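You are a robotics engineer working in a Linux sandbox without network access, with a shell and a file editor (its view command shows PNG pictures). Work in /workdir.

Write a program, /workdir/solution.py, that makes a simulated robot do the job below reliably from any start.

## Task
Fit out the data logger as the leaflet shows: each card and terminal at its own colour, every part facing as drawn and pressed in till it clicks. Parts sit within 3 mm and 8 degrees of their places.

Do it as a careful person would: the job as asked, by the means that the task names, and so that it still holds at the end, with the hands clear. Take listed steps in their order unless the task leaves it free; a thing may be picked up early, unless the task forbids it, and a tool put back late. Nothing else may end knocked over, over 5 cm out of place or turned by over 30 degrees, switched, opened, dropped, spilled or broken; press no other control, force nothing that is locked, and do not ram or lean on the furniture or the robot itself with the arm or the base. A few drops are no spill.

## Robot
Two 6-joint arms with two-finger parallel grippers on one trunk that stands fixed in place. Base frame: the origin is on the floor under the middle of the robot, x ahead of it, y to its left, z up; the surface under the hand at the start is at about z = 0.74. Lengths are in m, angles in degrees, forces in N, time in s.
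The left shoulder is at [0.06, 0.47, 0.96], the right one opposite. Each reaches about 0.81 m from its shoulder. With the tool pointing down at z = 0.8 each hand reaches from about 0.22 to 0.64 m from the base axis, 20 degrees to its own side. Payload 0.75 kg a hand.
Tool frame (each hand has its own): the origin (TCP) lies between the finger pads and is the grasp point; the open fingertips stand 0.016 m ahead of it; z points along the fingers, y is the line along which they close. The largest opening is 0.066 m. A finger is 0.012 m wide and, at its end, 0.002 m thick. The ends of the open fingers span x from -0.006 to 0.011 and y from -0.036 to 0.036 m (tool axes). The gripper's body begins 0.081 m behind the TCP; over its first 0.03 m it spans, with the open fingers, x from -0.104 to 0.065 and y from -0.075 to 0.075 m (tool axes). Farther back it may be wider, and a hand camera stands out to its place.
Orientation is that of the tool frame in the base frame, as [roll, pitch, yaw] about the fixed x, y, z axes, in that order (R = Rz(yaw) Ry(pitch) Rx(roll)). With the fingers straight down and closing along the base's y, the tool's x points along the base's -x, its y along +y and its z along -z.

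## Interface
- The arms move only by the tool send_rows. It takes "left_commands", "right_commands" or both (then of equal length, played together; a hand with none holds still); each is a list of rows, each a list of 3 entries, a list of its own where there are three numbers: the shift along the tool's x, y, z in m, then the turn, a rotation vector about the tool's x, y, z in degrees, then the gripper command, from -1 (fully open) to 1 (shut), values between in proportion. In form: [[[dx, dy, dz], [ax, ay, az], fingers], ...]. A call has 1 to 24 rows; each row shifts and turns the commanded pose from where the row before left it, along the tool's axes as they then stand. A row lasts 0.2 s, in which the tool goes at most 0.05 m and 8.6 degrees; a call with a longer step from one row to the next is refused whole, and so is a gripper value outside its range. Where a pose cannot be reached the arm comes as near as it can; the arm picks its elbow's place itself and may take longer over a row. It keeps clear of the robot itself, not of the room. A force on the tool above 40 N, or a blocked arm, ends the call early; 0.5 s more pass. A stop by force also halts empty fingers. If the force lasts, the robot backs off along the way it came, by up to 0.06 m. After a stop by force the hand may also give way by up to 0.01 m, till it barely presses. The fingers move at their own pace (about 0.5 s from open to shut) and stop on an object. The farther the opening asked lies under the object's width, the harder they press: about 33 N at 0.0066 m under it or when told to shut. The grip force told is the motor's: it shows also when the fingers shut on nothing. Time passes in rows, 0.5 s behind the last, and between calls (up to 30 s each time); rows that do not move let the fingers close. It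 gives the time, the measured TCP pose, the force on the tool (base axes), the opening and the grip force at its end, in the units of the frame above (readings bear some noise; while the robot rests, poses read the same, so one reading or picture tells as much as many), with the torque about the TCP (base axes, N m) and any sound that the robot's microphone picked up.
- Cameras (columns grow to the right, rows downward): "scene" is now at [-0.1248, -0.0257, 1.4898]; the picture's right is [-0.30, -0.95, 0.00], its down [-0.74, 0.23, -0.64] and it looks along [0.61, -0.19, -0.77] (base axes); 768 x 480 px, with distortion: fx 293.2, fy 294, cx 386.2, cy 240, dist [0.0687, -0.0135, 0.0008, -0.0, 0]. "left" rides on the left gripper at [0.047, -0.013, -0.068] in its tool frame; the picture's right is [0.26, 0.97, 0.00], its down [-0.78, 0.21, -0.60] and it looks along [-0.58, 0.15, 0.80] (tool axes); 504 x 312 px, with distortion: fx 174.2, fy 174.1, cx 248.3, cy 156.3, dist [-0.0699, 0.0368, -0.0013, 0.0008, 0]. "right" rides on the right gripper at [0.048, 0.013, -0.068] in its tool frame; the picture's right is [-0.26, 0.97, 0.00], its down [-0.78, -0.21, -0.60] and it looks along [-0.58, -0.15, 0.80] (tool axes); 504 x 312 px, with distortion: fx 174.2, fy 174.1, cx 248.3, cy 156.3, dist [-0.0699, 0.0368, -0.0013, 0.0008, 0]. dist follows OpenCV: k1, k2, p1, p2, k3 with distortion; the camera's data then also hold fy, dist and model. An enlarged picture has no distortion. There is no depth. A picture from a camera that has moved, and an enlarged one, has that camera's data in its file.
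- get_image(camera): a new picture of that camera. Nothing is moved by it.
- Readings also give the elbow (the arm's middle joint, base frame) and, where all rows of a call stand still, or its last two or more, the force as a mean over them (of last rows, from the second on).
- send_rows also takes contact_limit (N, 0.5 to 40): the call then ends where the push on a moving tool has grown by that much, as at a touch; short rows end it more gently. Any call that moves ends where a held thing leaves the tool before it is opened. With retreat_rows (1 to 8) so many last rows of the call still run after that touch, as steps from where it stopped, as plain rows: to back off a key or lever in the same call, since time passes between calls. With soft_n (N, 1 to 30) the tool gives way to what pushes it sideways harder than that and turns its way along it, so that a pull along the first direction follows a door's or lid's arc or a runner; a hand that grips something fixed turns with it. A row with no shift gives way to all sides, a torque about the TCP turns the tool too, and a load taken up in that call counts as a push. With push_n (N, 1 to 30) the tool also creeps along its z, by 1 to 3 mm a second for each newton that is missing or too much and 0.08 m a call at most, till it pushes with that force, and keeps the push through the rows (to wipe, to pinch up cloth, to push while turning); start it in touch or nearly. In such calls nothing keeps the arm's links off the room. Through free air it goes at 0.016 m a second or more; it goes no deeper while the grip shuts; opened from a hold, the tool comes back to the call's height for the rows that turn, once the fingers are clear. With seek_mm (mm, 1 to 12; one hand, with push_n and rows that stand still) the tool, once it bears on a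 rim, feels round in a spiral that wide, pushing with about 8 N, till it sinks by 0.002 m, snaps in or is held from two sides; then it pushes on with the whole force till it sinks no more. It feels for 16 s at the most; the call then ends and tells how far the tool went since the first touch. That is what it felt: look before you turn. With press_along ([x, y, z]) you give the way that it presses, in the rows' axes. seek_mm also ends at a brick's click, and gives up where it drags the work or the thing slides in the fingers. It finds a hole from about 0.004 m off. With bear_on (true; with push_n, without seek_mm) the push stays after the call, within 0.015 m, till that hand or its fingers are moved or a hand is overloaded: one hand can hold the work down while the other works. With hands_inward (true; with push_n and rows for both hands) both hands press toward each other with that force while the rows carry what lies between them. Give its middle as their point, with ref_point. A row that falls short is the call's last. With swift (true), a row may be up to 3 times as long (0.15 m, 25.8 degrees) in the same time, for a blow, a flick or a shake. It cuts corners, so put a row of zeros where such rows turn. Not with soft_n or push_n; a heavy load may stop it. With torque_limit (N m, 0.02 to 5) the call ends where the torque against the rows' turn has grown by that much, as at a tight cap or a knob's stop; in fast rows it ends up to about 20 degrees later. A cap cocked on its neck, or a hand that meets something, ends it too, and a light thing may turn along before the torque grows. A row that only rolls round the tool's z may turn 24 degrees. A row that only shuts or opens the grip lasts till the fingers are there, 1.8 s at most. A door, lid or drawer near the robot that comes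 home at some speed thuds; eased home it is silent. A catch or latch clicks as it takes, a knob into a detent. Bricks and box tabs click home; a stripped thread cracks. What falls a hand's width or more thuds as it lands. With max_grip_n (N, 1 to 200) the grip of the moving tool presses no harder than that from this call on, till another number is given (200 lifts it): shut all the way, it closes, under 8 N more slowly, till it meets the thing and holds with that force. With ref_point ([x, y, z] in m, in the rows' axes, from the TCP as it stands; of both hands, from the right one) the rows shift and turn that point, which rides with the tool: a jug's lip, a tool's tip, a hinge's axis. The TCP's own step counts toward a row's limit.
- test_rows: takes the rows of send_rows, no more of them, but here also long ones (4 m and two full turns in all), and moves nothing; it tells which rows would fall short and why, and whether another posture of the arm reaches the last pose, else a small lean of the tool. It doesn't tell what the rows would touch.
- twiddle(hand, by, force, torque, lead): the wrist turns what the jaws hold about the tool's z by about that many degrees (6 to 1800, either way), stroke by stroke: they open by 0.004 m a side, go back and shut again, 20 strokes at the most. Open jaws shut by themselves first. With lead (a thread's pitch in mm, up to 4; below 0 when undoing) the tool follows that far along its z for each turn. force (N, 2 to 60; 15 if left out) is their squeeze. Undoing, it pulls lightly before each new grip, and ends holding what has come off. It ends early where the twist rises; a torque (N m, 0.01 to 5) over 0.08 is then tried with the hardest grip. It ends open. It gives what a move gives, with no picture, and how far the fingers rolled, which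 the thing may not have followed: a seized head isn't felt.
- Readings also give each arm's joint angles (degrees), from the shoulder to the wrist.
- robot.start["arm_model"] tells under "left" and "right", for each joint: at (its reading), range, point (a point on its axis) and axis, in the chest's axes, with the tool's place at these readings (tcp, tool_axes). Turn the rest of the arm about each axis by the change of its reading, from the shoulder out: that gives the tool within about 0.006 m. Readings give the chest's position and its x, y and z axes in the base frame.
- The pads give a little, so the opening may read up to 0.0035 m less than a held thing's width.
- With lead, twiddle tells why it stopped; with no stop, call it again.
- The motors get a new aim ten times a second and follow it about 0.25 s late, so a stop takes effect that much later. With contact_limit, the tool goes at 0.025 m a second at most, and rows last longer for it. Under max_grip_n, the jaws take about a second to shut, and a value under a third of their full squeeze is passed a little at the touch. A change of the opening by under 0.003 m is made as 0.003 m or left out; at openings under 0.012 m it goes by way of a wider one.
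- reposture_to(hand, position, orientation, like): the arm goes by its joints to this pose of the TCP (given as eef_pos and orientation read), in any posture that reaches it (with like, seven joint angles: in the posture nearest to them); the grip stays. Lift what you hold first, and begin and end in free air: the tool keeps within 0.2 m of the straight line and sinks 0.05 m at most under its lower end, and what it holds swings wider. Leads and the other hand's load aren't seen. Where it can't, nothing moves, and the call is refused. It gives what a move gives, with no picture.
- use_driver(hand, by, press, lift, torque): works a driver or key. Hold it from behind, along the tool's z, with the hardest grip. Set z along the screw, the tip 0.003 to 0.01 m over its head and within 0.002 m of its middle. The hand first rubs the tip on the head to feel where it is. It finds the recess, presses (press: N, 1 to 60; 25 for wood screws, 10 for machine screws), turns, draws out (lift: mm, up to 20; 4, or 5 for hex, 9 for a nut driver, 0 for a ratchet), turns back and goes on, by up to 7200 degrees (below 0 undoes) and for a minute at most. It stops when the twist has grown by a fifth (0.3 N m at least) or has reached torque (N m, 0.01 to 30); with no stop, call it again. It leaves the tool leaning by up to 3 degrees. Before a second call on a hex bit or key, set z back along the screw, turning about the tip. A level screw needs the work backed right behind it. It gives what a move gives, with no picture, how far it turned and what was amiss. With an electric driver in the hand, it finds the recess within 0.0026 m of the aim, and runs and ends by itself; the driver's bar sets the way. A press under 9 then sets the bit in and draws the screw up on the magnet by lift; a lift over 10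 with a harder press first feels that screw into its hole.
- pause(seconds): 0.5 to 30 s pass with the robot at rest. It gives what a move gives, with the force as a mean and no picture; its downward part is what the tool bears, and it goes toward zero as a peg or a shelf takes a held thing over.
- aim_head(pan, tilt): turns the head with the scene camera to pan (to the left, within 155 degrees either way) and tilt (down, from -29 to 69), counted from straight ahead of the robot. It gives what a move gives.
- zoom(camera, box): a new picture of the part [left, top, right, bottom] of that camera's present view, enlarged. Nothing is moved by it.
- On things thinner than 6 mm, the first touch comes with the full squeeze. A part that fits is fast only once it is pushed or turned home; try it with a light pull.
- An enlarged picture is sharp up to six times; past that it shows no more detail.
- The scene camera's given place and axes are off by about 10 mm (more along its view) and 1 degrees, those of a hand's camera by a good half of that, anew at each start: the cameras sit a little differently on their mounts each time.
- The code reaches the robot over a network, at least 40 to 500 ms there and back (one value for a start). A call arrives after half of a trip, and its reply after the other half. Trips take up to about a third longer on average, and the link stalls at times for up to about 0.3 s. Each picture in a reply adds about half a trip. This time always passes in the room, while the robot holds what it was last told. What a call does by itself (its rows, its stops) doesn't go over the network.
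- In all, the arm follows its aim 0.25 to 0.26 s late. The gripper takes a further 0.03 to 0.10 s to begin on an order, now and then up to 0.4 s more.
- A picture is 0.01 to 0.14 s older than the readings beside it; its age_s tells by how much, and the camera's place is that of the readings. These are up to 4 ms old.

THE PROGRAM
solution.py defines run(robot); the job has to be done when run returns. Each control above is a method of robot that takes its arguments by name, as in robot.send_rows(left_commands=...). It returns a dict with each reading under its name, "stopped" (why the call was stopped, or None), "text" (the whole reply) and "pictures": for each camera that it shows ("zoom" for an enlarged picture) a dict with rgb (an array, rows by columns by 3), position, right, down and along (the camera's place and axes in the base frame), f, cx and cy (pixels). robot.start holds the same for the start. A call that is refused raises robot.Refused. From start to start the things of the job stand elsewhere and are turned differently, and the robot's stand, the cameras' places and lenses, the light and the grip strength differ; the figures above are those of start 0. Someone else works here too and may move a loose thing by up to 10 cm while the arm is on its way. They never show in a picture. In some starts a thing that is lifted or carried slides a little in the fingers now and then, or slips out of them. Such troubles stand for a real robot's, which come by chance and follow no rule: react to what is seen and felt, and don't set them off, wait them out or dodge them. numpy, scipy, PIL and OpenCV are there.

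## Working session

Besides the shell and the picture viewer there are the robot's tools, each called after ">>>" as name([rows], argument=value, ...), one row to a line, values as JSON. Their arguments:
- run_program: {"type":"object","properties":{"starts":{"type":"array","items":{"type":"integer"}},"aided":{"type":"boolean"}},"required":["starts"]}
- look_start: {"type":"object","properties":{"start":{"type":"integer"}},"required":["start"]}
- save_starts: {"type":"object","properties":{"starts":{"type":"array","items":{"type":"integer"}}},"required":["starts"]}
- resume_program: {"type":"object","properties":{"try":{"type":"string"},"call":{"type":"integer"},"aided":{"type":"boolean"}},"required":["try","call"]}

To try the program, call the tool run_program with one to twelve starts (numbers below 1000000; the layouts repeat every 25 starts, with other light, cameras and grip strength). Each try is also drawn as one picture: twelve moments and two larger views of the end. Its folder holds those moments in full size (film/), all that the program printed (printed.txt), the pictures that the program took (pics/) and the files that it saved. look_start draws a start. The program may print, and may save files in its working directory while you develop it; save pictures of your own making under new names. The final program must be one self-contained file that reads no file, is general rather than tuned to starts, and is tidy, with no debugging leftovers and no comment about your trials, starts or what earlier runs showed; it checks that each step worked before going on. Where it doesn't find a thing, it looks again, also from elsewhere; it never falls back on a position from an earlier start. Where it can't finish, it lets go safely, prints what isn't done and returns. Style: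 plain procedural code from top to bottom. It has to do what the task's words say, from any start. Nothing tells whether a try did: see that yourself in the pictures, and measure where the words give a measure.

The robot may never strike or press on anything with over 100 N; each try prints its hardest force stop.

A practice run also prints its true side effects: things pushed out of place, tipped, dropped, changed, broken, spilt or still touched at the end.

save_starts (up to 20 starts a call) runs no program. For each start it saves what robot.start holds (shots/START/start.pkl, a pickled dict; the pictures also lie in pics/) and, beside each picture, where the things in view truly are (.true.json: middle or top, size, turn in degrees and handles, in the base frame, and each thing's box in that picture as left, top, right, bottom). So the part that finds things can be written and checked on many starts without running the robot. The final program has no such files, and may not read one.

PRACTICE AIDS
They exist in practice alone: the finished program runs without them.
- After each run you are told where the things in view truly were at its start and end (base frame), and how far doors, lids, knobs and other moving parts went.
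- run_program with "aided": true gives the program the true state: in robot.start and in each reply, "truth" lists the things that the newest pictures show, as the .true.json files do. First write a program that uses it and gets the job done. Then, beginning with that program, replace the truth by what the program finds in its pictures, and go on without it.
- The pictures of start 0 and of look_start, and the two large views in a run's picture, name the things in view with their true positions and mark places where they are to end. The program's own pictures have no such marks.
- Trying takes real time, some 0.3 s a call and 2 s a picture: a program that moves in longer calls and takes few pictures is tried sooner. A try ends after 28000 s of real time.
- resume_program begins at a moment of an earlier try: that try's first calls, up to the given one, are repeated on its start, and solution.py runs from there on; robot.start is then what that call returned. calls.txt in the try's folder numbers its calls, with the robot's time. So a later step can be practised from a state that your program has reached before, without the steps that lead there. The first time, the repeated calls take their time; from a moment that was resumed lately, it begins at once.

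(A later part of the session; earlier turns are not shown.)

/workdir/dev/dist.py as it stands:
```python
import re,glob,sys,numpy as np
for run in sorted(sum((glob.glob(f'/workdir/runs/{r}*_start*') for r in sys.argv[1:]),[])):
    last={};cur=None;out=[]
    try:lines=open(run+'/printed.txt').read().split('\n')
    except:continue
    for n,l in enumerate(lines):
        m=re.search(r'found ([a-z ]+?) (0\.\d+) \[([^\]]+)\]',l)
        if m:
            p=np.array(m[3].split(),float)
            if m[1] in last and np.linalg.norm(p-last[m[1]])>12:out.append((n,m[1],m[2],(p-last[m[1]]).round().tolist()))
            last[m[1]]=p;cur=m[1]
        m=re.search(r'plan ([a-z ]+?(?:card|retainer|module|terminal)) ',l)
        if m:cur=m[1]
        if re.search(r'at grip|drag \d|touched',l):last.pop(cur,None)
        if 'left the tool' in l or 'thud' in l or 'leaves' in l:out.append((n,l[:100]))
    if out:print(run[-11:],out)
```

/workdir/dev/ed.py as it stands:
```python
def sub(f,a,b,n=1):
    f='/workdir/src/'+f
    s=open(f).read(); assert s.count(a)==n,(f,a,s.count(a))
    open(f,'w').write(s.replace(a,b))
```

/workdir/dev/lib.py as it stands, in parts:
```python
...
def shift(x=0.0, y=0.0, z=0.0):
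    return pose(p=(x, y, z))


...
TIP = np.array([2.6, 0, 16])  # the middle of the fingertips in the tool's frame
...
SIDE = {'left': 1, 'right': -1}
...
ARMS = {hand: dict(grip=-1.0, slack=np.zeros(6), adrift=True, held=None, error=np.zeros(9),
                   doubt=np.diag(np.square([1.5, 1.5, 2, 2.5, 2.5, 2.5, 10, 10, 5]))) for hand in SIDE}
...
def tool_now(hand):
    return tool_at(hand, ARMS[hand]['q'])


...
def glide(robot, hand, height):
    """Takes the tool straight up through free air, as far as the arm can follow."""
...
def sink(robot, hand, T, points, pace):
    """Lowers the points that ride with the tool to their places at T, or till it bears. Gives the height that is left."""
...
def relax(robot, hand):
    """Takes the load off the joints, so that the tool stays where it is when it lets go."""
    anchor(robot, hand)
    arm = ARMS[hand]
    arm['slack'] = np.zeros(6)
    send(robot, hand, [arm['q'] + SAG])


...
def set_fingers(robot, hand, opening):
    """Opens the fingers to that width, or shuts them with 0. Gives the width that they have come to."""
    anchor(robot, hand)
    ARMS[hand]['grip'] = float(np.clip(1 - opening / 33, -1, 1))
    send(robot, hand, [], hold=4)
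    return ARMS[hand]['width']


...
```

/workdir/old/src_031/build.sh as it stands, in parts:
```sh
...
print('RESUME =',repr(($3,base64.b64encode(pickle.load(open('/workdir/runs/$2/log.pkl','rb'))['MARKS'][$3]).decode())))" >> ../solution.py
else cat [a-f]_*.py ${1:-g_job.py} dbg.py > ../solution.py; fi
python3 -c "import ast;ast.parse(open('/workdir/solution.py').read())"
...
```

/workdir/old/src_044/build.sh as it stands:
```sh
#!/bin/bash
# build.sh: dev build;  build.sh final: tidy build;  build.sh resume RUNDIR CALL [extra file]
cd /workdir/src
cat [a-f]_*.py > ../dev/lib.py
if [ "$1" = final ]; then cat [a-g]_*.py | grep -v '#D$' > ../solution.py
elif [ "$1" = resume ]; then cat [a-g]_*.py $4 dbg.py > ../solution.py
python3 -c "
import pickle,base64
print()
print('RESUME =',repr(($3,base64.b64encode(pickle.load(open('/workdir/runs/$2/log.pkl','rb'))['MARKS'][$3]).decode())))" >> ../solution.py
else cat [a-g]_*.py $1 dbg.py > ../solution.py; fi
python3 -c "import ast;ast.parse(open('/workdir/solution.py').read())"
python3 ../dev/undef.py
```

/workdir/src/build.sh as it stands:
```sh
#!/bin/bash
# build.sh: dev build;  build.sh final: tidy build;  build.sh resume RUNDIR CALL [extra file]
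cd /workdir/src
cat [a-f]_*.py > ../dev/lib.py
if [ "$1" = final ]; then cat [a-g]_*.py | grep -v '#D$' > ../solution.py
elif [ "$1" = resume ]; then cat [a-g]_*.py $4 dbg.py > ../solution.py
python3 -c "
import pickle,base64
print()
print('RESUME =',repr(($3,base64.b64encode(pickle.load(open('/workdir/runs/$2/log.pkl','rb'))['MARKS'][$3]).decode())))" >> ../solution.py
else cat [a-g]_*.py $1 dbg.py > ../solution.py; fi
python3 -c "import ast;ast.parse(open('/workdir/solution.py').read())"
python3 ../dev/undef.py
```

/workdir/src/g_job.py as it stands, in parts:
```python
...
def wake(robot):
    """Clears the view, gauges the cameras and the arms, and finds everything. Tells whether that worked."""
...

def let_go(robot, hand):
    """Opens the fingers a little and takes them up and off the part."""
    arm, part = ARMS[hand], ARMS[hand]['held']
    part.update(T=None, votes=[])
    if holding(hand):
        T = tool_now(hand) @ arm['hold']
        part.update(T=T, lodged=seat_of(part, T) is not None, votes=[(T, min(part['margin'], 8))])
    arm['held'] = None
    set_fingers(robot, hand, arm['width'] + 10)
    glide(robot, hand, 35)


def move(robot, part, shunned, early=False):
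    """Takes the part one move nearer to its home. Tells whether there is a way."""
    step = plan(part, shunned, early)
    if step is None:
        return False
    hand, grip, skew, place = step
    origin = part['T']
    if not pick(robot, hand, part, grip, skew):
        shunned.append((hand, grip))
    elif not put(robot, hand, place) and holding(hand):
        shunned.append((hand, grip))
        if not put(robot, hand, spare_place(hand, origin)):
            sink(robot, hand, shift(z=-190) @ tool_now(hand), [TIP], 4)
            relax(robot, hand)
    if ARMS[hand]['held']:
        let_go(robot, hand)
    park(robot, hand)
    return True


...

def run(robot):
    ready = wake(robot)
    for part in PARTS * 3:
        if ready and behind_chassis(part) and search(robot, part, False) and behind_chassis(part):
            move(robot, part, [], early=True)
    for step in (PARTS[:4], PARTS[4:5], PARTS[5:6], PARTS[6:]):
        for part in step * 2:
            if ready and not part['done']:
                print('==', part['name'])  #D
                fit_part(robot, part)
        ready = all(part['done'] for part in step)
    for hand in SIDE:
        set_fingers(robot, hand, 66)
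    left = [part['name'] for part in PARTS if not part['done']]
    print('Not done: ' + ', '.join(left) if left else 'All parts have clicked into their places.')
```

```bash
cd /workdir/src; PYTHONPATH=../dev python3 - <<'EOF'
from ed import sub
sub('g_job.py', '''def let_go(robot, hand):''', '''def lower(robot, hand):
    """Lowers the held part till it bears on whatever is under it."""
    sink(robot, hand, shift(z=-190) @ tool_now(hand), [TIP], 4)
    relax(robot, hand)


def let_go(robot, hand):''')
sub('g_job.py', '''            sink(robot, hand, shift(z=-190) @ tool_now(hand), [TIP], 4)
            relax(robot, hand)
    if ARMS''', '''            lower(robot, hand)
    if ARMS''')
sub('g_job.py', '''def run(robot):
    ready = wake(robot)
''', '''def fit_all(robot):
    """Goes through the leaflet's steps in their order, and stops at one that it cannot finish."""
    ready = wake(robot)
''')
sub('g_job.py', '''        ready = all(part['done'] for part in step)
    for hand in SIDE:
        set_fingers(robot, hand, 66)
''', '''        ready = all(part['done'] for part in step)


def run(robot):
    try:
        fit_all(robot)
    except robot.Refused as refusal:
        print('The robot refused a call:', refusal)
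        for hand, arm in ARMS.items():
            arm['adrift'] = True
            if arm['held']:
                lower(robot, hand)
                let_go(robot, hand)
            glide(robot, hand, 60)
    for hand in SIDE:
        set_fingers(robot, hand, 66)
''')
EOF
./build.sh
```

```text
unused globals ['make_card', 'make_terminal']
```

>>> run_program(starts=[25,32,34,35,36,38,40,41,42,43,44,46])

```text
start 25: the program ran to its end; ended at 1540 s after 1149 calls; force stops 0; side effects: none; picture: runs/045_start25/film.png
truly, at the start (base frame, m): power card middle [0.543, 0.137, 0.785], turned -90.0 degrees; processor card middle [0.543, 0.217, 0.785], turned -90.0 degrees; input card middle [0.543, 0.097, 0.785], turned -90.0 degrees; memory card middle [0.543, 0.177, 0.785], turned -90.0 degrees; card retainer middle [0.563, -0.31, 0.753], turned -121.0 degrees; radio module middle [0.524, -0.189, 0.76], turned 52.0 degrees; two way terminal middle [0.266, -0.13, 0.746], turned -87.0 degrees; three way terminal middle [0.428, -0.148, 0.754], turned 142.0 degrees; four way terminal middle [0.443, -0.279, 0.754], turned 50.0 degrees; logger chassis middle [0.543, -0.045, 0.793], turned -90.0 degrees; logger assembly jig middle [0.535, -0.045, 0.755], turned -90.0 degrees; red work t-shirt middle [0.527, -0.512, 0.784], its own corners (two of the hem, then the upper outer ends) [[0.433, -0.52, 0.743], [0.537, -0.494, 0.742], [0.446, -0.637, 0.752], [0.459, -0.453, 0.741]], the middle of its top edge [0.636, -0.544, 0.744], 12% lying open
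truly, at the end (base frame, m): power card middle [0.565, 0.017, 0.807], turned -90.0 degrees; processor card middle [0.565, -0.011, 0.807], turned -90.0 degrees; input card middle [0.564, -0.039, 0.807], turned -90.0 degrees; memory card middle [0.565, -0.066, 0.807], turned -90.0 degrees; card retainer middle [0.589, -0.025, 0.836], turned -90.0 degrees; radio module middle [0.573, -0.121, 0.795], turned -90.0 degrees; two way terminal middle [0.495, 0.017, 0.782], turned -90.0 degrees; three way terminal middle [0.495, -0.027, 0.782], turned -90.0 degrees; four way terminal middle [0.495, -0.079, 0.782], turned -90.0 degrees; red work t-shirt middle [0.527, -0.512, 0.784], its own corners (two of the hem, then the upper outer ends) [[0.433, -0.52, 0.743], [0.537, -0.494, 0.742], [0.446, -0.637, 0.752], [0.459, -0.453, 0.741]], the middle of its top edge [0.636, -0.544, 0.744], 12% lying open
                                                                                                                                                                                                                                                                                                                                                                                                                                                                                                                                                                                                                                                                                                                                                                                                                                                                                                                                                                                                                                                                                                                                                                                                                                                                                                                                                                                                                                                                                                                                                 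                                                                                                                                                                                                                                                                                                                                                                                                                                                                                                                                                                                                                                                                                                                                                                                                                                                                                                                                                                                                     .
cpu 157 pictures 200 calls 1149 not done []

start 32: the program ran to its end; ended at 1640 s after 1066 calls; force stops 0; side effects: none; picture: runs/045_start32/film.png
truly, at the start (base frame, m): power card middle [0.543, 0.087, 0.785], turned -90.0 degrees; processor card middle [0.543, 0.167, 0.785], turned -90.0 degrees; input card middle [0.543, 0.047, 0.785], turned -90.0 degrees; memory card middle [0.543, 0.127, 0.785], turned -90.0 degrees; card retainer middle [0.535, -0.362, 0.753], turned 88.0 degrees; radio module middle [0.565, -0.238, 0.76], turned 56.0 degrees; two way terminal middle [0.449, -0.347, 0.754], turned 19.0 degrees; three way terminal middle [0.505, -0.264, 0.754], turned -70.0 degrees; four way terminal middle [0.404, -0.391, 0.751], turned 68.0 degrees; logger chassis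 middle [0.543, -0.095, 0.793], turned -90.0 degrees; logger assembly jig middle [0.535, -0.095, 0.755], turned -90.0 degrees; red work t-shirt middle [0.527, -0.562, 0.784], its own corners (two of the hem, then the upper outer ends) [[0.433, -0.57, 0.743], [0.537, -0.544, 0.742], [0.446, -0.687, 0.752], [0.459, -0.503, 0.741]], the middle of its top edge [0.636, -0.594, 0.744], 12% lying open
truly, at the end (base frame, m): power card middle [0.565, -0.032, 0.807], turned -90.0 degrees; processor card middle [0.565, -0.06, 0.808], turned -90.0 degrees; input card middle [0.565, -0.088, 0.807], turned -90.0 degrees; memory card middle [0.565, -0.116, 0.807], turned -90.0 degrees; card retainer middle [0.589, -0.074, 0.836], turned -90.0 degrees; radio module middle [0.573, -0.17, 0.795], turned -89.0 degrees; two way terminal middle [0.495, -0.032, 0.782], turned -90.0 degrees; three way terminal middle [0.495, -0.076, 0.782], turned -90.0 degrees; four way terminal middle [0.495, -0.128, 0.782], turned -90.0 degrees; red work t-shirt middle [0.527, -0.562, 0.784], its own corners (two of the hem, then the upper outer ends) [[0.433, -0.57, 0.743], [0.537, -0.544, 0.742], [0.446, -0.687, 0.752], [0.459, -0.503, 0.741]], the middle of its top edge [0.636, -0.594, 0.744], 12% lying open
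                                                                                                                                                                                                                                                                                                                                                                                                                                                                                                                                                                                                                                                                                                                                                                                                                                                                                                                                                                                                                                                                                                                                                                                                                                                                                                                                                                                                                                                                                                                                                                                                                                                                                                                                                                                                                                                                                                                                                                                                                                                                                                                                                                                                                                                                                                                                                                                                                                                                                                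                                                      .
cpu 156 pictures 181 calls 1066 not done []

start 34: the program ran to its end; ended at 1691 s after 1143 calls; force stops 0; side effects: none; picture: runs/045_start34/film.png
truly, at the start (base frame, m): power card middle [0.543, 0.187, 0.785], turned -90.0 degrees; processor card middle [0.543, 0.267, 0.785], turned -90.0 degrees; input card middle [0.543, 0.147, 0.785], turned -90.0 degrees; memory card middle [0.543, 0.227, 0.785], turned -90.0 degrees; card retainer middle [0.603, -0.265, 0.753], turned 104.0 degrees; radio module middle [0.513, -0.186, 0.76], turned -43.0 degrees; two way terminal middle [0.367, -0.264, 0.746], turned 80.0 degrees; three way terminal middle [0.431, -0.152, 0.754], turned 144.0 degrees; four way terminal middle [0.456, -0.275, 0.754], turned -22.0 degrees; logger chassis middle [0.543, 0.005, 0.793], turned -90.0 degrees; logger assembly jig middle [0.535, 0.005, 0.755], turned -90.0 degrees; red work t-shirt middle [0.527, -0.462, 0.784], its own corners (two of the hem, then the upper outer ends) [[0.433, -0.47, 0.743], [0.537, -0.444, 0.742], [0.446, -0.587, 0.752], [0.459, -0.403, 0.741]], the middle of its top edge [0.636, -0.494, 0.744], 12% lying open
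truly, at the end (base frame, m): power card middle [0.564, 0.066, 0.807], turned -90.0 degrees; processor card middle [0.564, 0.038, 0.808], turned -90.0 degrees; input card middle [0.564, 0.01, 0.807], turned -90.0 degrees; memory card middle [0.564, -0.018, 0.807], turned -90.0 degrees; card retainer middle [0.588, 0.024, 0.836], turned 90.0 degrees; radio module middle [0.572, -0.072, 0.795], turned -90.0 degrees; two way terminal middle [0.494, 0.066, 0.782], turned -90.0 degrees; three way terminal middle [0.494, 0.022, 0.782], turned -90.0 degrees; four way terminal middle [0.494, -0.03, 0.782], turned -90.0 degrees; red work t-shirt middle [0.527, -0.462, 0.784], its own corners (two of the hem, then the upper outer ends) [[0.433, -0.47, 0.743], [0.537, -0.444, 0.742], [0.446, -0.587, 0.752], [0.459, -0.403, 0.741]], the middle of its top edge [0.636, -0.494, 0.744], 12% lying open
                                                                                                                                                                                                                                                                                                                                                                                                                                                                                                                                                                                                                                                                                                                                                                                                                                                                                                                                                                                                                                                                                                                                                                                                                                                                                                                                                                                                                                                                                                                                                        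                                                                                                                                                                                                                                                                                                                                                                                                                                                                                                                                                                                                                                                                                                                                                                                                                                                                                                                                                                                              .
cpu 169 pictures 192 calls 1143 not done []

start 35: the program ran to its end; ended at 1586 s after 972 calls; force stops 0; side effects: none; picture: runs/045_start35/film.png
truly, at the start (base frame, m): power card middle [0.543, 0.187, 0.785], turned -90.0 degrees; processor card middle [0.543, 0.267, 0.785], turned -90.0 degrees; input card middle [0.543, 0.147, 0.785], turned -90.0 degrees; memory card middle [0.543, 0.227, 0.785], turned -90.0 degrees; card retainer middle [0.528, -0.284, 0.753], turned -102.0 degrees; radio module middle [0.436, 0.091, 0.76], turned 88.0 degrees; two way terminal middle [0.427, -0.245, 0.754], turned 66.0 degrees; three way terminal middle [0.501, -0.124, 0.754], turned -64.0 degrees; four way terminal middle [0.467, -0.282, 0.754], turned -23.0 degrees; logger chassis middle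 [0.543, 0.005, 0.793], turned -90.0 degrees; logger assembly jig middle [0.535, 0.005, 0.755], turned -90.0 degrees; red work t-shirt middle [0.527, -0.462, 0.784], its own corners (two of the hem, then the upper outer ends) [[0.433, -0.47, 0.743], [0.537, -0.444, 0.742], [0.446, -0.587, 0.752], [0.459, -0.403, 0.741]], the middle of its top edge [0.636, -0.494, 0.744], 12% lying open
truly, at the end (base frame, m): power card middle [0.565, 0.066, 0.807], turned -90.0 degrees; processor card middle [0.565, 0.039, 0.807], turned -90.0 degrees; input card middle [0.565, 0.011, 0.807], turned -91.0 degrees; memory card middle [0.565, -0.018, 0.807], turned -90.0 degrees; card retainer middle [0.589, 0.024, 0.836], turned -90.0 degrees; radio module middle [0.573, -0.071, 0.795], turned -90.0 degrees; two way terminal middle [0.495, 0.067, 0.782], turned -90.0 degrees; three way terminal middle [0.495, 0.023, 0.782], turned -90.0 degrees; four way terminal middle [0.495, -0.029, 0.782], turned -90.0 degrees; red work t-shirt middle [0.527, -0.462, 0.784], its own corners (two of the hem, then the upper outer ends) [[0.433, -0.47, 0.743], [0.537, -0.444, 0.742], [0.446, -0.587, 0.752], [0.459, -0.403, 0.741]], the middle of its top edge [0.636, -0.494, 0.744], 12% lying open
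                                                                                                                                                                                                                                                                                                                                                                                                                                                                                                                                                                                                                                                                                                                                                                                                                                                                                                                                                                                                                                                                                                                                                                                                                                                                                                                                                                                                                                                                                                                                                                                                                                                                                                                                                                                                                                                                                                                                                                                                                                                                                                                                                                                                                                                                                                                                                                                                                                                                                                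                                                       .
cpu 136 pictures 166 calls 972 not done []

start 36: the program ran to its end; ended at 1305 s after 947 calls; force stops 0; side effects: none; picture: runs/045_start36/film.png
truly, at the start (base frame, m): power card middle [0.543, 0.187, 0.785], turned -90.0 degrees; processor card middle [0.543, 0.267, 0.785], turned -90.0 degrees; input card middle [0.543, 0.147, 0.785], turned -90.0 degrees; memory card middle [0.543, 0.227, 0.785], turned -90.0 degrees; card retainer middle [0.552, -0.238, 0.753], turned -26.0 degrees; radio module middle [0.409, 0.118, 0.76], turned 142.0 degrees; two way terminal middle [0.457, -0.128, 0.754], turned -122.0 degrees; three way terminal middle [0.421, -0.043, 0.754], turned 119.0 degrees; four way terminal middle [0.405, -0.241, 0.751], turned -177.0 degrees; red work t-shirt middle [0.527, -0.462, 0.784], its own corners (two of the hem, then the upper outer ends) [[0.433, -0.47, 0.743], [0.537, -0.444, 0.742], [0.446, -0.587, 0.752], [0.459, -0.403, 0.741]], the middle of its top edge [0.636, -0.494, 0.744], 12% lying open; logger chassis middle [0.543, 0.005, 0.793], turned -90.0 degrees; logger assembly jig middle [0.535, 0.005, 0.755], turned -90.0 degrees
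truly, at the end (base frame, m): power card middle [0.564, 0.066, 0.807], turned -90.0 degrees; processor card middle [0.564, 0.038, 0.807], turned -90.0 degrees; input card middle [0.564, 0.01, 0.807], turned -91.0 degrees; memory card middle [0.564, -0.018, 0.807], turned -90.0 degrees; card retainer middle [0.588, 0.024, 0.836], turned -90.0 degrees; radio module middle [0.572, -0.072, 0.795], turned -90.0 degrees; two way terminal middle [0.494, 0.066, 0.782], turned -90.0 degrees; three way terminal middle [0.494, 0.022, 0.782], turned -90.0 degrees; four way terminal middle [0.494, -0.03, 0.782], turned -90.0 degrees; red work t-shirt middle [0.527, -0.462, 0.784], its own corners (two of the hem, then the upper outer ends) [[0.433, -0.47, 0.743], [0.537, -0.444, 0.742], [0.446, -0.587, 0.752], [0.459, -0.403, 0.741]], the middle of its top edge [0.636, -0.494, 0.744], 12% lying open
                                                                                                                                                                                                                                                                                                                                                                                                                                                                                                                                                                                                                                                                                                                                                                                                                                                                                                                                                                                                                                                                                                                                                                                                                                                                                                                                                                                                                                                                                                                                                       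                                                                                                                                                                                                                                                                                                                                                                                                                                                                                                                                                                                                                                                                                                                                                                                                                                                                                                                                                                                                .
cpu 140 pictures 163 calls 947 not done []

start 38: the program ran to its end; ended at 2365 s after 1737 calls; force stops 0; side effects: none; picture: runs/045_start38/film.png
truly, at the start (base frame, m): power card middle [0.543, 0.137, 0.785], turned -90.0 degrees; processor card middle [0.543, 0.217, 0.785], turned -90.0 degrees; input card middle [0.543, 0.097, 0.785], turned -90.0 degrees; memory card middle [0.543, 0.177, 0.785], turned -90.0 degrees; card retainer middle [0.605, -0.329, 0.753], turned 145.0 degrees; radio module middle [0.532, -0.254, 0.76], turned 96.0 degrees; two way terminal middle [0.454, -0.301, 0.754], turned 88.0 degrees; three way terminal middle [0.345, -0.167, 0.746], turned 143.0 degrees; four way terminal middle [0.415, -0.354, 0.75], turned 176.0 degrees; logger chassis middle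 [0.543, -0.045, 0.793], turned -90.0 degrees; logger assembly jig middle [0.535, -0.045, 0.755], turned -90.0 degrees; red work t-shirt middle [0.527, -0.512, 0.784], its own corners (two of the hem, then the upper outer ends) [[0.433, -0.52, 0.743], [0.537, -0.494, 0.742], [0.446, -0.637, 0.752], [0.459, -0.453, 0.741]], the middle of its top edge [0.636, -0.544, 0.744], 12% lying open
truly, at the end (base frame, m): power card middle [0.565, 0.018, 0.807], turned -90.0 degrees; processor card middle [0.565, -0.01, 0.807], turned -90.0 degrees; input card middle [0.565, -0.038, 0.807], turned -90.0 degrees; memory card middle [0.565, -0.066, 0.807], turned -91.0 degrees; card retainer middle [0.589, -0.024, 0.836], turned -90.0 degrees; radio module middle [0.573, -0.12, 0.795], turned -90.0 degrees; two way terminal middle [0.495, 0.018, 0.782], turned -90.0 degrees; three way terminal middle [0.495, -0.026, 0.782], turned -90.0 degrees; four way terminal middle [0.495, -0.078, 0.782], turned -90.0 degrees; red work t-shirt middle [0.527, -0.512, 0.784], its own corners (two of the hem, then the upper outer ends) [[0.433, -0.52, 0.743], [0.537, -0.494, 0.742], [0.446, -0.637, 0.752], [0.459, -0.453, 0.741]], the middle of its top edge [0.636, -0.544, 0.744], 12% lying open
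                                                                                                                                                                                                                                                                                                                                                                                                                                                                                                                                                                                                                                                                                                                                                                                                                                                                                                                                                                                                                                                                                                                                                                                                                                                                                                                                                                                                                                                                                                                                                                                                                                                                                                                                                                                                                                                                                                                                                                                                                                                                                                                                                                                                                                                                                                                                                                                                                                                                                                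                                                      .
cpu 238 pictures 300 calls 1737 not done []

start 40: the program ran to its end; ended at 1341 s after 1008 calls; force stops 0; side effects: none; picture: runs/045_start40/film.png
truly, at the start (base frame, m): power card middle [0.543, 0.187, 0.785], turned -90.0 degrees; processor card middle [0.543, 0.267, 0.785], turned -90.0 degrees; input card middle [0.543, 0.147, 0.785], turned -90.0 degrees; memory card middle [0.543, 0.227, 0.785], turned -90.0 degrees; card retainer middle [0.583, -0.233, 0.753], turned -35.0 degrees; radio module middle [0.553, -0.122, 0.76], turned -109.0 degrees; two way terminal middle [0.397, -0.227, 0.747], turned -32.0 degrees; three way terminal middle [0.354, -0.033, 0.746], turned 132.0 degrees; four way terminal middle [0.478, -0.274, 0.754], turned 8.0 degrees; red work t-shirt middle [0.527, -0.462, 0.784], its own corners (two of the hem, then the upper outer ends) [[0.433, -0.47, 0.743], [0.537, -0.444, 0.742], [0.446, -0.587, 0.752], [0.459, -0.403, 0.741]], the middle of its top edge [0.636, -0.494, 0.744], 12% lying open; logger chassis middle [0.543, 0.005, 0.793], turned -90.0 degrees; logger assembly jig middle [0.535, 0.005, 0.755], turned -90.0 degrees
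truly, at the end (base frame, m): power card middle [0.564, 0.066, 0.807], turned -90.0 degrees; processor card middle [0.564, 0.038, 0.807], turned -90.0 degrees; input card middle [0.564, 0.01, 0.807], turned -90.0 degrees; memory card middle [0.564, -0.018, 0.807], turned -90.0 degrees; card retainer middle [0.588, 0.024, 0.836], turned 90.0 degrees; radio module middle [0.572, -0.072, 0.795], turned -90.0 degrees; two way terminal middle [0.494, 0.066, 0.782], turned -90.0 degrees; three way terminal middle [0.494, 0.022, 0.782], turned -90.0 degrees; four way terminal middle [0.494, -0.03, 0.782], turned -90.0 degrees; red work t-shirt middle [0.527, -0.462, 0.784], its own corners (two of the hem, then the upper outer ends) [[0.433, -0.47, 0.743], [0.537, -0.444, 0.742], [0.446, -0.587, 0.752], [0.459, -0.403, 0.741]], the middle of its top edge [0.636, -0.494, 0.744], 12% lying open
                                                                                                                                                                                                                                                                                                                                                                                                                                                                                                                                                                                                                                                                                                                                                                                                                                                                                                                                                                                                                                                                                                                                                                                                                                                                                                                                                                                                                                                                                                                                                        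                                                                                                                                                                                                                                                                                                                                                                                                                                                                                                                                                                                                                                                                                                                                                                                                                                                                                                                                                                                              .
cpu 159 pictures 184 calls 1008 not done []

start 41: the program ran to its end; ended at 1585 s after 1112 calls; force stops 0; side effects: none; picture: runs/045_start41/film.png
truly, at the start (base frame, m): power card middle [0.543, 0.187, 0.785], turned -90.0 degrees; processor card middle [0.543, 0.267, 0.785], turned -90.0 degrees; input card middle [0.543, 0.147, 0.785], turned -90.0 degrees; memory card middle [0.543, 0.227, 0.785], turned -90.0 degrees; card retainer middle [0.598, -0.219, 0.753], turned 170.0 degrees; radio module middle [0.643, -0.09, 0.76], turned 172.0 degrees; two way terminal middle [0.398, -0.13, 0.746], turned 34.0 degrees; three way terminal middle [0.356, -0.028, 0.746], turned -76.0 degrees; four way terminal middle [0.272, -0.182, 0.746], turned 123.0 degrees; logger chassis middle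 [0.543, 0.005, 0.793], turned -90.0 degrees; logger assembly jig middle [0.535, 0.005, 0.755], turned -90.0 degrees
truly, at the end (base frame, m): power card middle [0.564, 0.066, 0.807], turned -90.0 degrees; processor card middle [0.564, 0.038, 0.807], turned -90.0 degrees; input card middle [0.564, 0.01, 0.808], turned -90.0 degrees; memory card middle [0.564, -0.018, 0.807], turned -90.0 degrees; card retainer middle [0.588, 0.025, 0.836], turned -90.0 degrees; radio module middle [0.572, -0.071, 0.795], turned -90.0 degrees; two way terminal middle [0.494, 0.067, 0.782], turned -90.0 degrees; three way terminal middle [0.494, 0.023, 0.782], turned -90.0 degrees; four way terminal middle [0.494, -0.029, 0.782], turned -90.0 degrees; red work t-shirt middle [0.527, -0.462, 0.784], its own corners (two of the hem, then the upper outer ends) [[0.434, -0.47, 0.743], [0.537, -0.444, 0.742], [0.446, -0.587, 0.752], [0.459, -0.403, 0.741]], the middle of its top edge [0.636, -0.493, 0.744], 12% lying open
                                                                                                                                                                                                                                                                                                                                                                                                                                                                                                                                                                                                                                                                                                                                                                                                                                                                                                                                                                                                                                                                                                                                                                                                                                                                                                                                                                                                                                 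                                                                                                                                                                                                                                                                                                                                                                                                                                                                                                                                                                                                                                                                                                                                                                                                                                                                                                                                                                                                                                                                                                                     .
cpu 157 pictures 185 calls 1112 not done []

start 42: the program ran to its end; ended at 1594 s after 1154 calls; force stops 0; side effects: none; picture: runs/045_start42/film.png
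truly, at the start (base frame, m): power card middle [0.543, 0.187, 0.785], turned -90.0 degrees; processor card middle [0.543, 0.267, 0.785], turned -90.0 degrees; input card middle [0.543, 0.147, 0.785], turned -90.0 degrees; memory card middle [0.543, 0.227, 0.785], turned -90.0 degrees; card retainer middle [0.538, -0.301, 0.752], turned 150.0 degrees; radio module middle [0.585, -0.21, 0.76], turned 139.0 degrees; two way terminal middle [0.314, -0.09, 0.746], turned 26.0 degrees; three way terminal middle [0.376, -0.047, 0.746], turned -109.0 degrees; four way terminal middle [0.43, -0.236, 0.754], turned -14.0 degrees; logger chassis middle [0.543, 0.005, 0.793], turned -90.0 degrees; logger assembly jig middle [0.535, 0.005, 0.755], turned -90.0 degrees; red work t-shirt middle [0.527, -0.462, 0.784], its own corners (two of the hem, then the upper outer ends) [[0.433, -0.47, 0.743], [0.537, -0.444, 0.742], [0.446, -0.587, 0.752], [0.459, -0.403, 0.741]], the middle of its top edge [0.636, -0.494, 0.744], 12% lying open
truly, at the end (base frame, m): power card middle [0.565, 0.066, 0.807], turned -90.0 degrees; processor card middle [0.565, 0.038, 0.807], turned -90.0 degrees; input card middle [0.565, 0.011, 0.808], turned -90.0 degrees; memory card middle [0.565, -0.018, 0.807], turned -90.0 degrees; card retainer middle [0.589, 0.025, 0.836], turned -90.0 degrees; radio module middle [0.573, -0.071, 0.795], turned -90.0 degrees; two way terminal middle [0.495, 0.067, 0.782], turned -90.0 degrees; three way terminal middle [0.495, 0.023, 0.782], turned -90.0 degrees; four way terminal middle [0.495, -0.029, 0.782], turned -91.0 degrees; red work t-shirt middle [0.527, -0.462, 0.784], its own corners (two of the hem, then the upper outer ends) [[0.433, -0.47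, 0.743], [0.537, -0.444, 0.742], [0.446, -0.587, 0.752], [0.459, -0.403, 0.741]], the middle of its top edge [0.636, -0.494, 0.744], 12% lying open
                                                                                                                                                                                                                                                                                                                                                                                                                                                                                                                                                                                                                                                                                                                                                                                                                                                                                                                                                                                                                                                                                                                                                                                                                                                                                                                                                                                                                                                                                                                                                                                                                                                                                                                                                                                                                                                                                                                                                                                                                                                                                                                                                                                                                                                                                                                                           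                                                                                                                                                                                                           .
cpu 185 pictures 192 calls 1154 not done []

start 43: the program ran to its end; ended at 1307 s after 888 calls; force stops 0; side effects: none; picture: runs/045_start43/film.png
truly, at the start (base frame, m): power card middle [0.543, 0.187, 0.785], turned -90.0 degrees; processor card middle [0.543, 0.267, 0.785], turned -90.0 degrees; input card middle [0.543, 0.147, 0.785], turned -90.0 degrees; memory card middle [0.543, 0.227, 0.785], turned -90.0 degrees; card retainer middle [0.597, -0.291, 0.753], turned 168.0 degrees; radio module middle [0.608, -0.151, 0.76], turned 42.0 degrees; two way terminal middle [0.454, -0.221, 0.754], turned -4.0 degrees; three way terminal middle [0.369, -0.151, 0.746], turned 92.0 degrees; four way terminal middle [0.432, -0.269, 0.754], turned 116.0 degrees; red work t-shirt middle [0.527, -0.462, 0.784], its own corners (two of the hem, then the upper outer ends) [[0.433, -0.47, 0.743], [0.537, -0.444, 0.742], [0.446, -0.587, 0.752], [0.459, -0.403, 0.741]], the middle of its top edge [0.636, -0.494, 0.744], 12% lying open; logger chassis middle [0.543, 0.005, 0.793], turned -90.0 degrees; logger assembly jig middle [0.535, 0.005, 0.755], turned -90.0 degrees
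truly, at the end (base frame, m): power card middle [0.564, 0.066, 0.807], turned -90.0 degrees; processor card middle [0.564, 0.038, 0.808], turned -90.0 degrees; input card middle [0.564, 0.01, 0.807], turned -90.0 degrees; memory card middle [0.564, -0.018, 0.807], turned -90.0 degrees; card retainer middle [0.588, 0.024, 0.836], turned -90.0 degrees; radio module middle [0.572, -0.072, 0.795], turned -90.0 degrees; two way terminal middle [0.494, 0.066, 0.782], turned -90.0 degrees; three way terminal middle [0.494, 0.022, 0.782], turned -90.0 degrees; four way terminal middle [0.494, -0.03, 0.782], turned -90.0 degrees; red work t-shirt middle [0.527, -0.462, 0.784], its own corners (two of the hem, then the upper outer ends) [[0.433, -0.47, 0.743], [0.537, -0.444, 0.742], [0.446, -0.587, 0.752], [0.459, -0.403, 0.741]], the middle of its top edge [0.636, -0.494, 0.744], 12% lying open
                                                                                                                                                                                                                                                                                                                                                                                                                                                                                                                                                                                                                                                                                                                                                                                                                                                                                                                                                                                                                                                                                                                                                                                                                                                                                                                                                                                                                                                                                                                                                       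                                                                                                                                                                                                                                                                                                                                                                                                                                                                                                                                                                                                                                                                                                                                                                                                                                                                                                                                                                                                .
cpu 137 pictures 154 calls 888 not done []

start 44: the program ran to its end; ended at 1235 s after 1028 calls; force stops 0; side effects: none; picture: runs/045_start44/film.png
truly, at the start (base frame, m): power card middle [0.543, 0.187, 0.785], turned -90.0 degrees; processor card middle [0.543, 0.267, 0.785], turned -90.0 degrees; input card middle [0.543, 0.147, 0.785], turned -90.0 degrees; memory card middle [0.543, 0.227, 0.785], turned -90.0 degrees; card retainer middle [0.555, -0.19, 0.753], turned 71.0 degrees; radio module middle [0.406, 0.13, 0.757], turned 180.0 degrees; two way terminal middle [0.502, -0.2, 0.754], turned 130.0 degrees; three way terminal middle [0.428, -0.168, 0.754], turned 41.0 degrees; four way terminal middle [0.425, -0.241, 0.754], turned -144.0 degrees; logger chassis middle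 [0.543, 0.005, 0.793], turned -90.0 degrees; logger assembly jig middle [0.535, 0.005, 0.755], turned -90.0 degrees; red work t-shirt middle [0.527, -0.462, 0.784], its own corners (two of the hem, then the upper outer ends) [[0.433, -0.47, 0.743], [0.537, -0.444, 0.742], [0.446, -0.587, 0.752], [0.459, -0.403, 0.741]], the middle of its top edge [0.636, -0.494, 0.744], 12% lying open
truly, at the end (base frame, m): power card middle [0.564, 0.066, 0.807], turned -91.0 degrees; processor card middle [0.564, 0.038, 0.807], turned -90.0 degrees; input card middle [0.564, 0.01, 0.807], turned -90.0 degrees; memory card middle [0.564, -0.018, 0.807], turned -90.0 degrees; card retainer middle [0.588, 0.024, 0.836], turned 90.0 degrees; radio module middle [0.572, -0.072, 0.795], turned -89.0 degrees; two way terminal middle [0.494, 0.066, 0.782], turned -90.0 degrees; three way terminal middle [0.494, 0.022, 0.782], turned -89.0 degrees; four way terminal middle [0.494, -0.03, 0.782], turned -90.0 degrees; red work t-shirt middle [0.527, -0.462, 0.784], its own corners (two of the hem, then the upper outer ends) [[0.433, -0.47, 0.743], [0.537, -0.444, 0.742], [0.446, -0.587, 0.752], [0.459, -0.403, 0.741]], the middle of its top edge [0.636, -0.494, 0.744], 12% lying open
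                                                                                                                                                                                                                                                                                                                                                                                                                                                                                                                                                                                                                                                                                                                                                                                                                                                                                                                                                                                                                                                                                                                                                                                                                                                                                                                                                                                                                                                                                                                                                                                                                                                                                                                                                                                                                                                                                                                                                                                                                                                                                                                                                                                                                                                                                                                                                                                                                                                                                                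                                                      .
cpu 152 pictures 182 calls 1028 not done []

start 46: the program ran to its end; ended at 1373 s after 1045 calls; force stops 0; side effects: none; picture: runs/045_start46/film.png
truly, at the start (base frame, m): power card middle [0.543, 0.187, 0.785], turned -90.0 degrees; processor card middle [0.543, 0.267, 0.785], turned -90.0 degrees; input card middle [0.543, 0.147, 0.785], turned -90.0 degrees; memory card middle [0.543, 0.227, 0.785], turned -90.0 degrees; card retainer middle [0.598, -0.186, 0.753], turned 77.0 degrees; radio module middle [0.627, -0.303, 0.758], turned -90.0 degrees; two way terminal middle [0.337, -0.169, 0.746], turned 172.0 degrees; three way terminal middle [0.418, -0.098, 0.754], turned -142.0 degrees; four way terminal middle [0.342, -0.258, 0.746], turned -122.0 degrees; logger chassis middle [0.543, 0.005, 0.793], turned -90.0 degrees; logger assembly jig middle [0.535, 0.005, 0.755], turned -90.0 degrees; red work t-shirt middle [0.527, -0.462, 0.784], its own corners (two of the hem, then the upper outer ends) [[0.433, -0.47, 0.743], [0.537, -0.444, 0.742], [0.446, -0.587, 0.752], [0.459, -0.403, 0.741]], the middle of its top edge [0.636, -0.494, 0.744], 12% lying open; data logger leaflet middle [0.787, 0.043, 0.873], turned -89.0 degrees
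truly, at the end (base frame, m): power card middle [0.564, 0.066, 0.808], turned -90.0 degrees; processor card middle [0.564, 0.038, 0.807], turned -90.0 degrees; input card middle [0.564, 0.01, 0.808], turned -90.0 degrees; memory card middle [0.564, -0.018, 0.807], turned -90.0 degrees; card retainer middle [0.588, 0.025, 0.836], turned 90.0 degrees; radio module middle [0.572, -0.071, 0.795], turned -90.0 degrees; two way terminal middle [0.494, 0.066, 0.782], turned -90.0 degrees; three way terminal middle [0.494, 0.022, 0.782], turned -90.0 degrees; four way terminal middle [0.494, -0.03, 0.782], turned -90.0 degrees; red work t-shirt middle [0.527, -0.462, 0.784], its own corners (two of the hem, then the upper outer ends) [[0.433, -0.47, 0.743], [0.537, -0.444, 0.742], [0.446, -0.587, 0.752], [0.459, -0.403, 0.741]], the middle of its top edge [0.636, -0.494, 0.744], 12% lying open
                                                                                                                                                                                                                                                                                                                                                                                                                                                                                                                                                                                                                                                                                                                                                                                                                                                                                                                                                                                                                                                                                                                                                                                                                                                                                                                                                                                                                                                                                                                                                        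                                                                                                                                                                                                                                                                                                                                                                                                                                                                                                                                                                                                                                                                                                                                                                                                                                                                                                                                                                                              .
cpu 188 pictures 188 calls 1045 not done []
```

```bash
cd /workdir/dev; cp -r ../src ../old/src_045; python3 st.py 45 2>/dev/null | awk '/^045/ || /STOP|WIDTH|tip|jig|ref|THUD|thud/ || !/SNAP/ || $0 ~ /ups [2-9]/' | cut -c1-150 | head -150; cd ..; python3 dev/dist.py 045
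```

```text
045_start25
   memory ca [571 -12 776]          l [-1 0 62] [0.81 -0. -0.59] up0.8           looks 3 ups 0 calls 74 
   input car [571 -12 776]          l [-1 0 62] [0.81 -0. -0.59] up0.81          looks 3 ups 0 calls 70 
   card reta [320 0 740]            r [0 0 5] [0. 0. -1.] up-0.01                looks 1 ups 0 calls 42 
   two way t [314 -10 746]          r [0 0 14] [0.1 0.18 -0.98] up-0.17          looks 1 ups 0 calls 44 
   two way t [340 150 740]          l [0 0 14] [-0.37 -0.64 -0.67] up-0.67       looks 1 ups 0 calls 40 
   three way [324 -70 746]          r [0 0 14] [0. 0. -1.] up0.0                 looks 1 ups 0 calls 54 
   three way [330 60 740]           l [0 0 14] [-0. -0.74 -0.67] up-0.67         looks 1 ups 0 calls 40 
   four way  [330 -60 740]          r [0 0 14] [0. 0.74 -0.67] up-0.65           looks 1 ups 0 calls 40 
   four way  home                   r [0 0 14] [0.21 -0. -0.98] up-0.23          looks 0 ups 0 calls 9 
045_start32
   memory ca [566 -28 776]          l [-18 0 62] [0.81 -0. -0.59] up0.8          looks 3 ups 0 calls 68 
   processor [566 -28 776]          l [-18 0 62] [0.81 -0. -0.59] up0.81         looks 3 ups 0 calls 66 
   card reta home                   r [0 -54 5] [0. 0.5 -0.87] up-0.5            looks 3 ups 0 calls 69 
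   card reta                                                                     looks 0 ups 0 calls 26 tip SNAP
   two way t [324 -70 746]          r [0 0 14] [0. 0. -1.] up-0.01               looks 1 ups 0 calls 44 
   two way t [330 60 740]           l [0 0 14] [-0. -0.74 -0.67] up-0.67         looks 0 ups 0 calls 9 
   two way t [340 -250 740]         r [0 0 14] [0.37 -0.64 -0.67] up-0.67        looks 1 ups 0 calls 52 
   three way (-15, 0) [320 0 740]   r [0 0 14] [-0.58 0.33 -0.74] up0.74         looks 1 ups 0 calls 47 
   four way  (-15, 0) [340 -150 740 r [0 0 14] [0.37 0.64 -0.67] up-0.32         looks 1 ups 0 calls 54 jig
045_start34
   card reta [320 0 740]            r [0 0 5] [0.1 0.18 -0.98] up-0.21           looks 1 ups 0 calls 44 
   card reta home                   l [0 -54 5] [-0.02 -0.74 -0.67] up-0.74      looks 3 ups 0 calls 62 
   card reta                                                                     looks 0 ups 0 calls 26 tip SNAP
   two way t [330 -60 740]          r [0 0 14] [0. 0.74 -0.67] up-0.66           looks 1 ups 0 calls 42 
   three way [324 -70 746]          r [0 0 14] [0. 0. -1.] up0.01                looks 1 ups 0 calls 56 
   three way [340 150 740]          l [0 0 14] [0.37 0.64 -0.67] up-0.67         looks 1 ups 0 calls 47 
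   three way home                   l [0 0 14] [0.5 -0.01 -0.87] up-0.51         looks 0 ups 0 calls 9 
   three way home                   l [0 0 14] [0.67 -0.02 -0.74] up0.67         looks 10 ups 3 calls 174 
   three way                                                                     looks 0 ups 0 calls 28 tip SNAP
   four way  [310 -6 746]           r [0 0 14] [0. 0. -1.] up0.01                looks 1 ups 0 calls 46 
   four way  [320 0 740]            l [0 0 14] [-0. -0.74 -0.67] up-0.67         looks 1 ups 0 calls 43 
045_start35
   card reta [320 0 740]            r [0 0 5] [0. 0. -1.] up0.01                 looks 1 ups 0 calls 45 
   two way t [330 -60 740]          r [0 0 14] [0. 0.74 -0.67] up-0.66           looks 1 ups 0 calls 49 
   three way [330 -60 740]          r [0 0 14] [-0.58 0.33 -0.74] up0.74         looks 1 ups 0 calls 45 
   four way  [310 -6 746]           r [0 0 14] [0. 0. -1.] up0.01                looks 1 ups 0 calls 55 jig
   four way  [330 60 740]           l [0 0 14] [-0. -0.74 -0.67] up-0.67         looks 1 ups 0 calls 40 
   four way  home                   r [0 0 14] [0.41 0.01 -0.91] up-0.42         looks 8 ups 2 calls 126 SNAP
045_start36
   card reta [330 -60 740]          r [0 0 5] [-0. -0. -1.] up-0.0               looks 1 ups 0 calls 41 
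   radio mod home                   r [0 0 13] [-0. 0.74 -0.67] up-0.67          looks 3 ups 0 calls 57 ref SNAP
   two way t [330 -60 740]          r [0 0 14] [0. 0.74 -0.67] up-0.67           looks 1 ups 0 calls 44 
   three way [324 -70 746]          r [0 0 14] [0.05 0.09 -0.99] up-0.1          looks 1 ups 0 calls 49 
   three way [340 150 740]          l [0 0 14] [0.37 0.64 -0.67] up-0.67         looks 1 ups 0 calls 41 
   four way  [330 -60 740]          r [0 0 14] [-0.37 0.64 -0.67] up0.64         looks 1 ups 0 calls 50 
045_start38
   memory ca [573 -15 776]          l [-8 0 62] [0.81 -0. -0.59] up0.81          looks 3 ups 0 calls 72 
   input car [573 13 776]           l [-1 0 62] [0.74 -0. -0.67] up0.75          looks 3 ups 0 calls 68 
   card reta [320 0 740]            r [0 0 5] [0. 0.1 -0.99] up0.11              looks 1 ups 0 calls 55 
   card reta home                   r [0 54 5] [0. 0.67 -0.74] up0.68            looks 13 ups 4 calls 209 
   card reta home                   r [0 54 5] [0. 0.67 -0.74] up0.67            looks 0 ups 0 calls 9 
   card reta (0, -10) [320 0 740]   r [0 40 5] [0. 0.1 -0.99] up0.11             looks 1 ups 0 calls 45 
   card reta home                   r [0 54 5] [0. 0.74 -0.67] up-0.75           looks 5 ups 0 calls 82 
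   card reta                                                                     looks 0 ups 0 calls 24 tip SNAP
   two way t [330 -60 740]          r [0 0 14] [0. 0.74 -0.67] up-0.66           looks 1 ups 0 calls 48 
   two way t home                   l [0 0 14] [0.5 -0. -0.87] up-0.52           looks 9 ups 2 calls 150 SNAP
   three way [330 -60 740]          r [0 0 14] [-0.37 0.64 -0.67] up0.67         looks 1 ups 0 calls 57 
   three way home                   r [0 0 14] [0.41 -0. -0.91] up-0.41          looks 9 ups 2 calls 134 SNAP
   four way  (-15, 0) [330 -60 740] r [0 0 14] [0. 0.74 -0.67] up-0.67           looks 1 ups 0 calls 45 jig
   four way  home                   r [0 0 14] [0.21 -0. -0.98] up0.22           looks 17 ups 5 calls 217 
045_start40
   card reta [340 150 740]          r [0 -20 5] [0.25 0.43 -0.87] up-0.5         looks 1 ups 0 calls 42 
   radio mod [340 -162 752]         r [0 0 12] [0. 0.21 -0.98] up0.19            looks 1 ups 0 calls 50 
   two way t [310 -6 748]           r [0 0 12] [0. 0. -1.] up0.0                 looks 0 ups 0 calls 16 
   two way t [320 0 740]            r [0 0 14] [0. 0.74 -0.67] up-0.68           looks 1 ups 0 calls 73 
   three way [340 150 740]          l [0 0 14] [0.37 0.64 -0.67] up-0.67         looks 1 ups 0 calls 47 
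   four way  [310 -6 746]           r [0 0 14] [0. 0. -1.] up0.02                looks 1 ups 0 calls 42 
   four way  [320 0 740]            l [0 0 14] [-0. -0.74 -0.67] up-0.64         looks 1 ups 0 calls 38 
045_start41
   input car home                   l [-18 0 62] [0.74 0. -0.67] up0.75          looks 8 ups 2 calls 166 SNAP
   processor home                   l [-18 0 62] [0.67 0. -0.74] up0.67          looks 9 ups 2 calls 161 ref SNAP
   card reta [340 150 740]          r [0 20 5] [0. 0.41 -0.91] up-0.41           looks 1 ups 0 calls 44 
   two way t [340 -162 746]         r [0 0 12] [-0.31 0. -0.95] up-0.31          looks 1 ups 0 calls 39 
   two way t [330 60 740]           r [0 0 14] [0. 0.74 -0.67] up-0.68           looks 1 ups 0 calls 40 
   three way [330 -60 740]          r [0 0 14] [0. 0.74 -0.67] up-0.66           looks 1 ups 0 calls 48 
   four way  [320 0 740]            r [0 0 14] [-0.64 0.37 -0.67] up0.68         looks 1 ups 0 calls 46 
045_start42
   processor home                   l [-18 0 62] [0.74 0.01 -0.67] up0.74        looks 8 ups 2 calls 162 SNAP
   card reta [330 60 740]           r [0 -20 5] [0.2 0.35 -0.91] up-0.33         looks 1 ups 0 calls 47 
   card reta home                   l [0 54 5] [0.01 -0.74 -0.67] up-0.74        looks 0 ups 0 calls 9 
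   card reta home                   l [0 54 5] [0.01 -0.74 -0.67] up-0.75        looks 3 ups 0 calls 68 
   card reta                                                                     looks 0 ups 0 calls 23 tip SNAP
   radio mod [352 -150 752]         r [0 0 12] [-0.31 0. -0.95] up-0.3           looks 1 ups 0 calls 45 
   two way t [320 0 740]            r [0 0 14] [0. 0.74 -0.67] up-0.66           looks 1 ups 0 calls 51 
   three way [340 150 740]          l [0 0 14] [-0. -0.74 -0.67] up-0.66         looks 1 ups 0 calls 41 
   four way  [340 -150 740]         r [0 0 14] [0.37 -0.64 -0.67] up-0.68        looks 1 ups 0 calls 53 jig
   four way  home                   r [0 0 14] [0.41 0. -0.91] up-0.42           looks 9 ups 2 calls 154 SNAP
045_start43
   card reta [320 0 740]            r [0 0 5] [0. 0.1 -0.99] up0.1               looks 1 ups 0 calls 44 
   card reta home                   l [0 54 5] [0.01 -0.74 -0.67] up0.74         looks 3 ups 0 calls 59 
   card reta                                                                     looks 0 ups 0 calls 24 tip SNAP
   radio mod home                   r [0 0 12] [-0.01 0.81 -0.59] up-0.59        looks 3 ups 0 calls 59 ref SNAP
   two way t (-15, 0) [320 0 740]   r [0 0 14] [-0.33 0.58 -0.74] up0.75         looks 1 ups 0 calls 48 
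   three way [330 -60 740]          r [0 0 14] [0. 0.74 -0.67] up-0.67           looks 1 ups 0 calls 52 
   four way  [330 -60 740]          r [0 0 14] [-0.37 0.64 -0.67] up0.66         looks 1 ups 0 calls 38 
045_start44
   card reta [320 0 740]            r [0 0 5] [0. 0.1 -0.99] up0.11              looks 1 ups 0 calls 45 
   radio mod home                   r [0 0 12] [0.81 -0. -0.59] up-0.79          looks 0 ups 0 calls 9 
   radio mod home                   r [0 0 13] [0.74 -0. -0.67] up-0.84          looks 0 ups 0 calls 10 
   radio mod home                   r [0 0 12] [0. 0.81 -0.59] up-0.63           looks 3 ups 0 calls 73 ref SNAP
   two way t [330 -244 746]         r [0 0 14] [0. -0. -1.] up0.01               looks 1 ups 0 calls 46 
   two way t [320 0 740]            r [0 0 14] [0. 0.74 -0.67] up-0.66           looks 1 ups 0 calls 42 
   three way [330 -60 740]          r [0 0 14] [0. 0.74 -0.67] up-0.67           looks 1 ups 0 calls 52 
   three way home                   l [0 0 14] [0.41 -0. -0.91] up-0.42          looks 9 ups 2 calls 128 SNAP
   four way  [330 -60 740]          r [0 0 14] [-0.33 0.58 -0.74] up0.75         looks 1 ups 0 calls 41 
045_start46
   card reta [330 -60 740]          r [0 0 5] [0. 0.31 -0.95] up-0.31            looks 1 ups 0 calls 40 
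   radio mod [330 -48 752]          r [-6 0 10] [-0.31 -0. -0.95] up0.03         looks 0 ups 0 calls 16 
   radio mod (0, 10) [330 -48 752]  r [-6 0 10] [-0.5 -0. -0.87] up-0.5          looks 1 ups 0 calls 45 
   two way t [330 -60 740]          r [0 0 14] [0. 0.74 -0.67] up-0.67           looks 1 ups 0 calls 47 
   three way [320 -54 746]          r [0 0 14] [0.18 -0.1 -0.98] up0.17          looks 1 ups 0 calls 46 
   three way [330 -60 740]          r [0 0 14] [0. 0.74 -0.67] up-0.67           looks 1 ups 0 calls 40 
   three way home                   l [0 0 14] [0.5 -0.01 -0.87] up-0.51         looks 0 ups 0 calls 9 
   four way  [328 -250 746]         r [0 0 14] [0. -0. -1.] up0.01               looks 1 ups 0 calls 41 
   four way  [340 -150 740]         r [0 0 14] [0. 0.74 -0.67] up-0.67           looks 1 ups 0 calls 43 
045_start32 [(766, 'two way terminal', '0.83', [-41.0, -31.0, 0.0])]
045_start34 [(857, 'three way terminal', '0.78', [48.0, 54.0, 0.0])]
045_start38 [(868, 'card retainer', '0.85', [-51.0, -20.0, -0.0])]
045_start40 [(637, 'two way terminal', '0.81', [-6.0, -63.0, -0.0])]
045_start42 [(536, 'card retainer', '0.83', [-49.0, -38.0, 1.0])]
045_start46 [(557, 'radio module', '0.72', [85.0, -15.0, -2.0])]
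```

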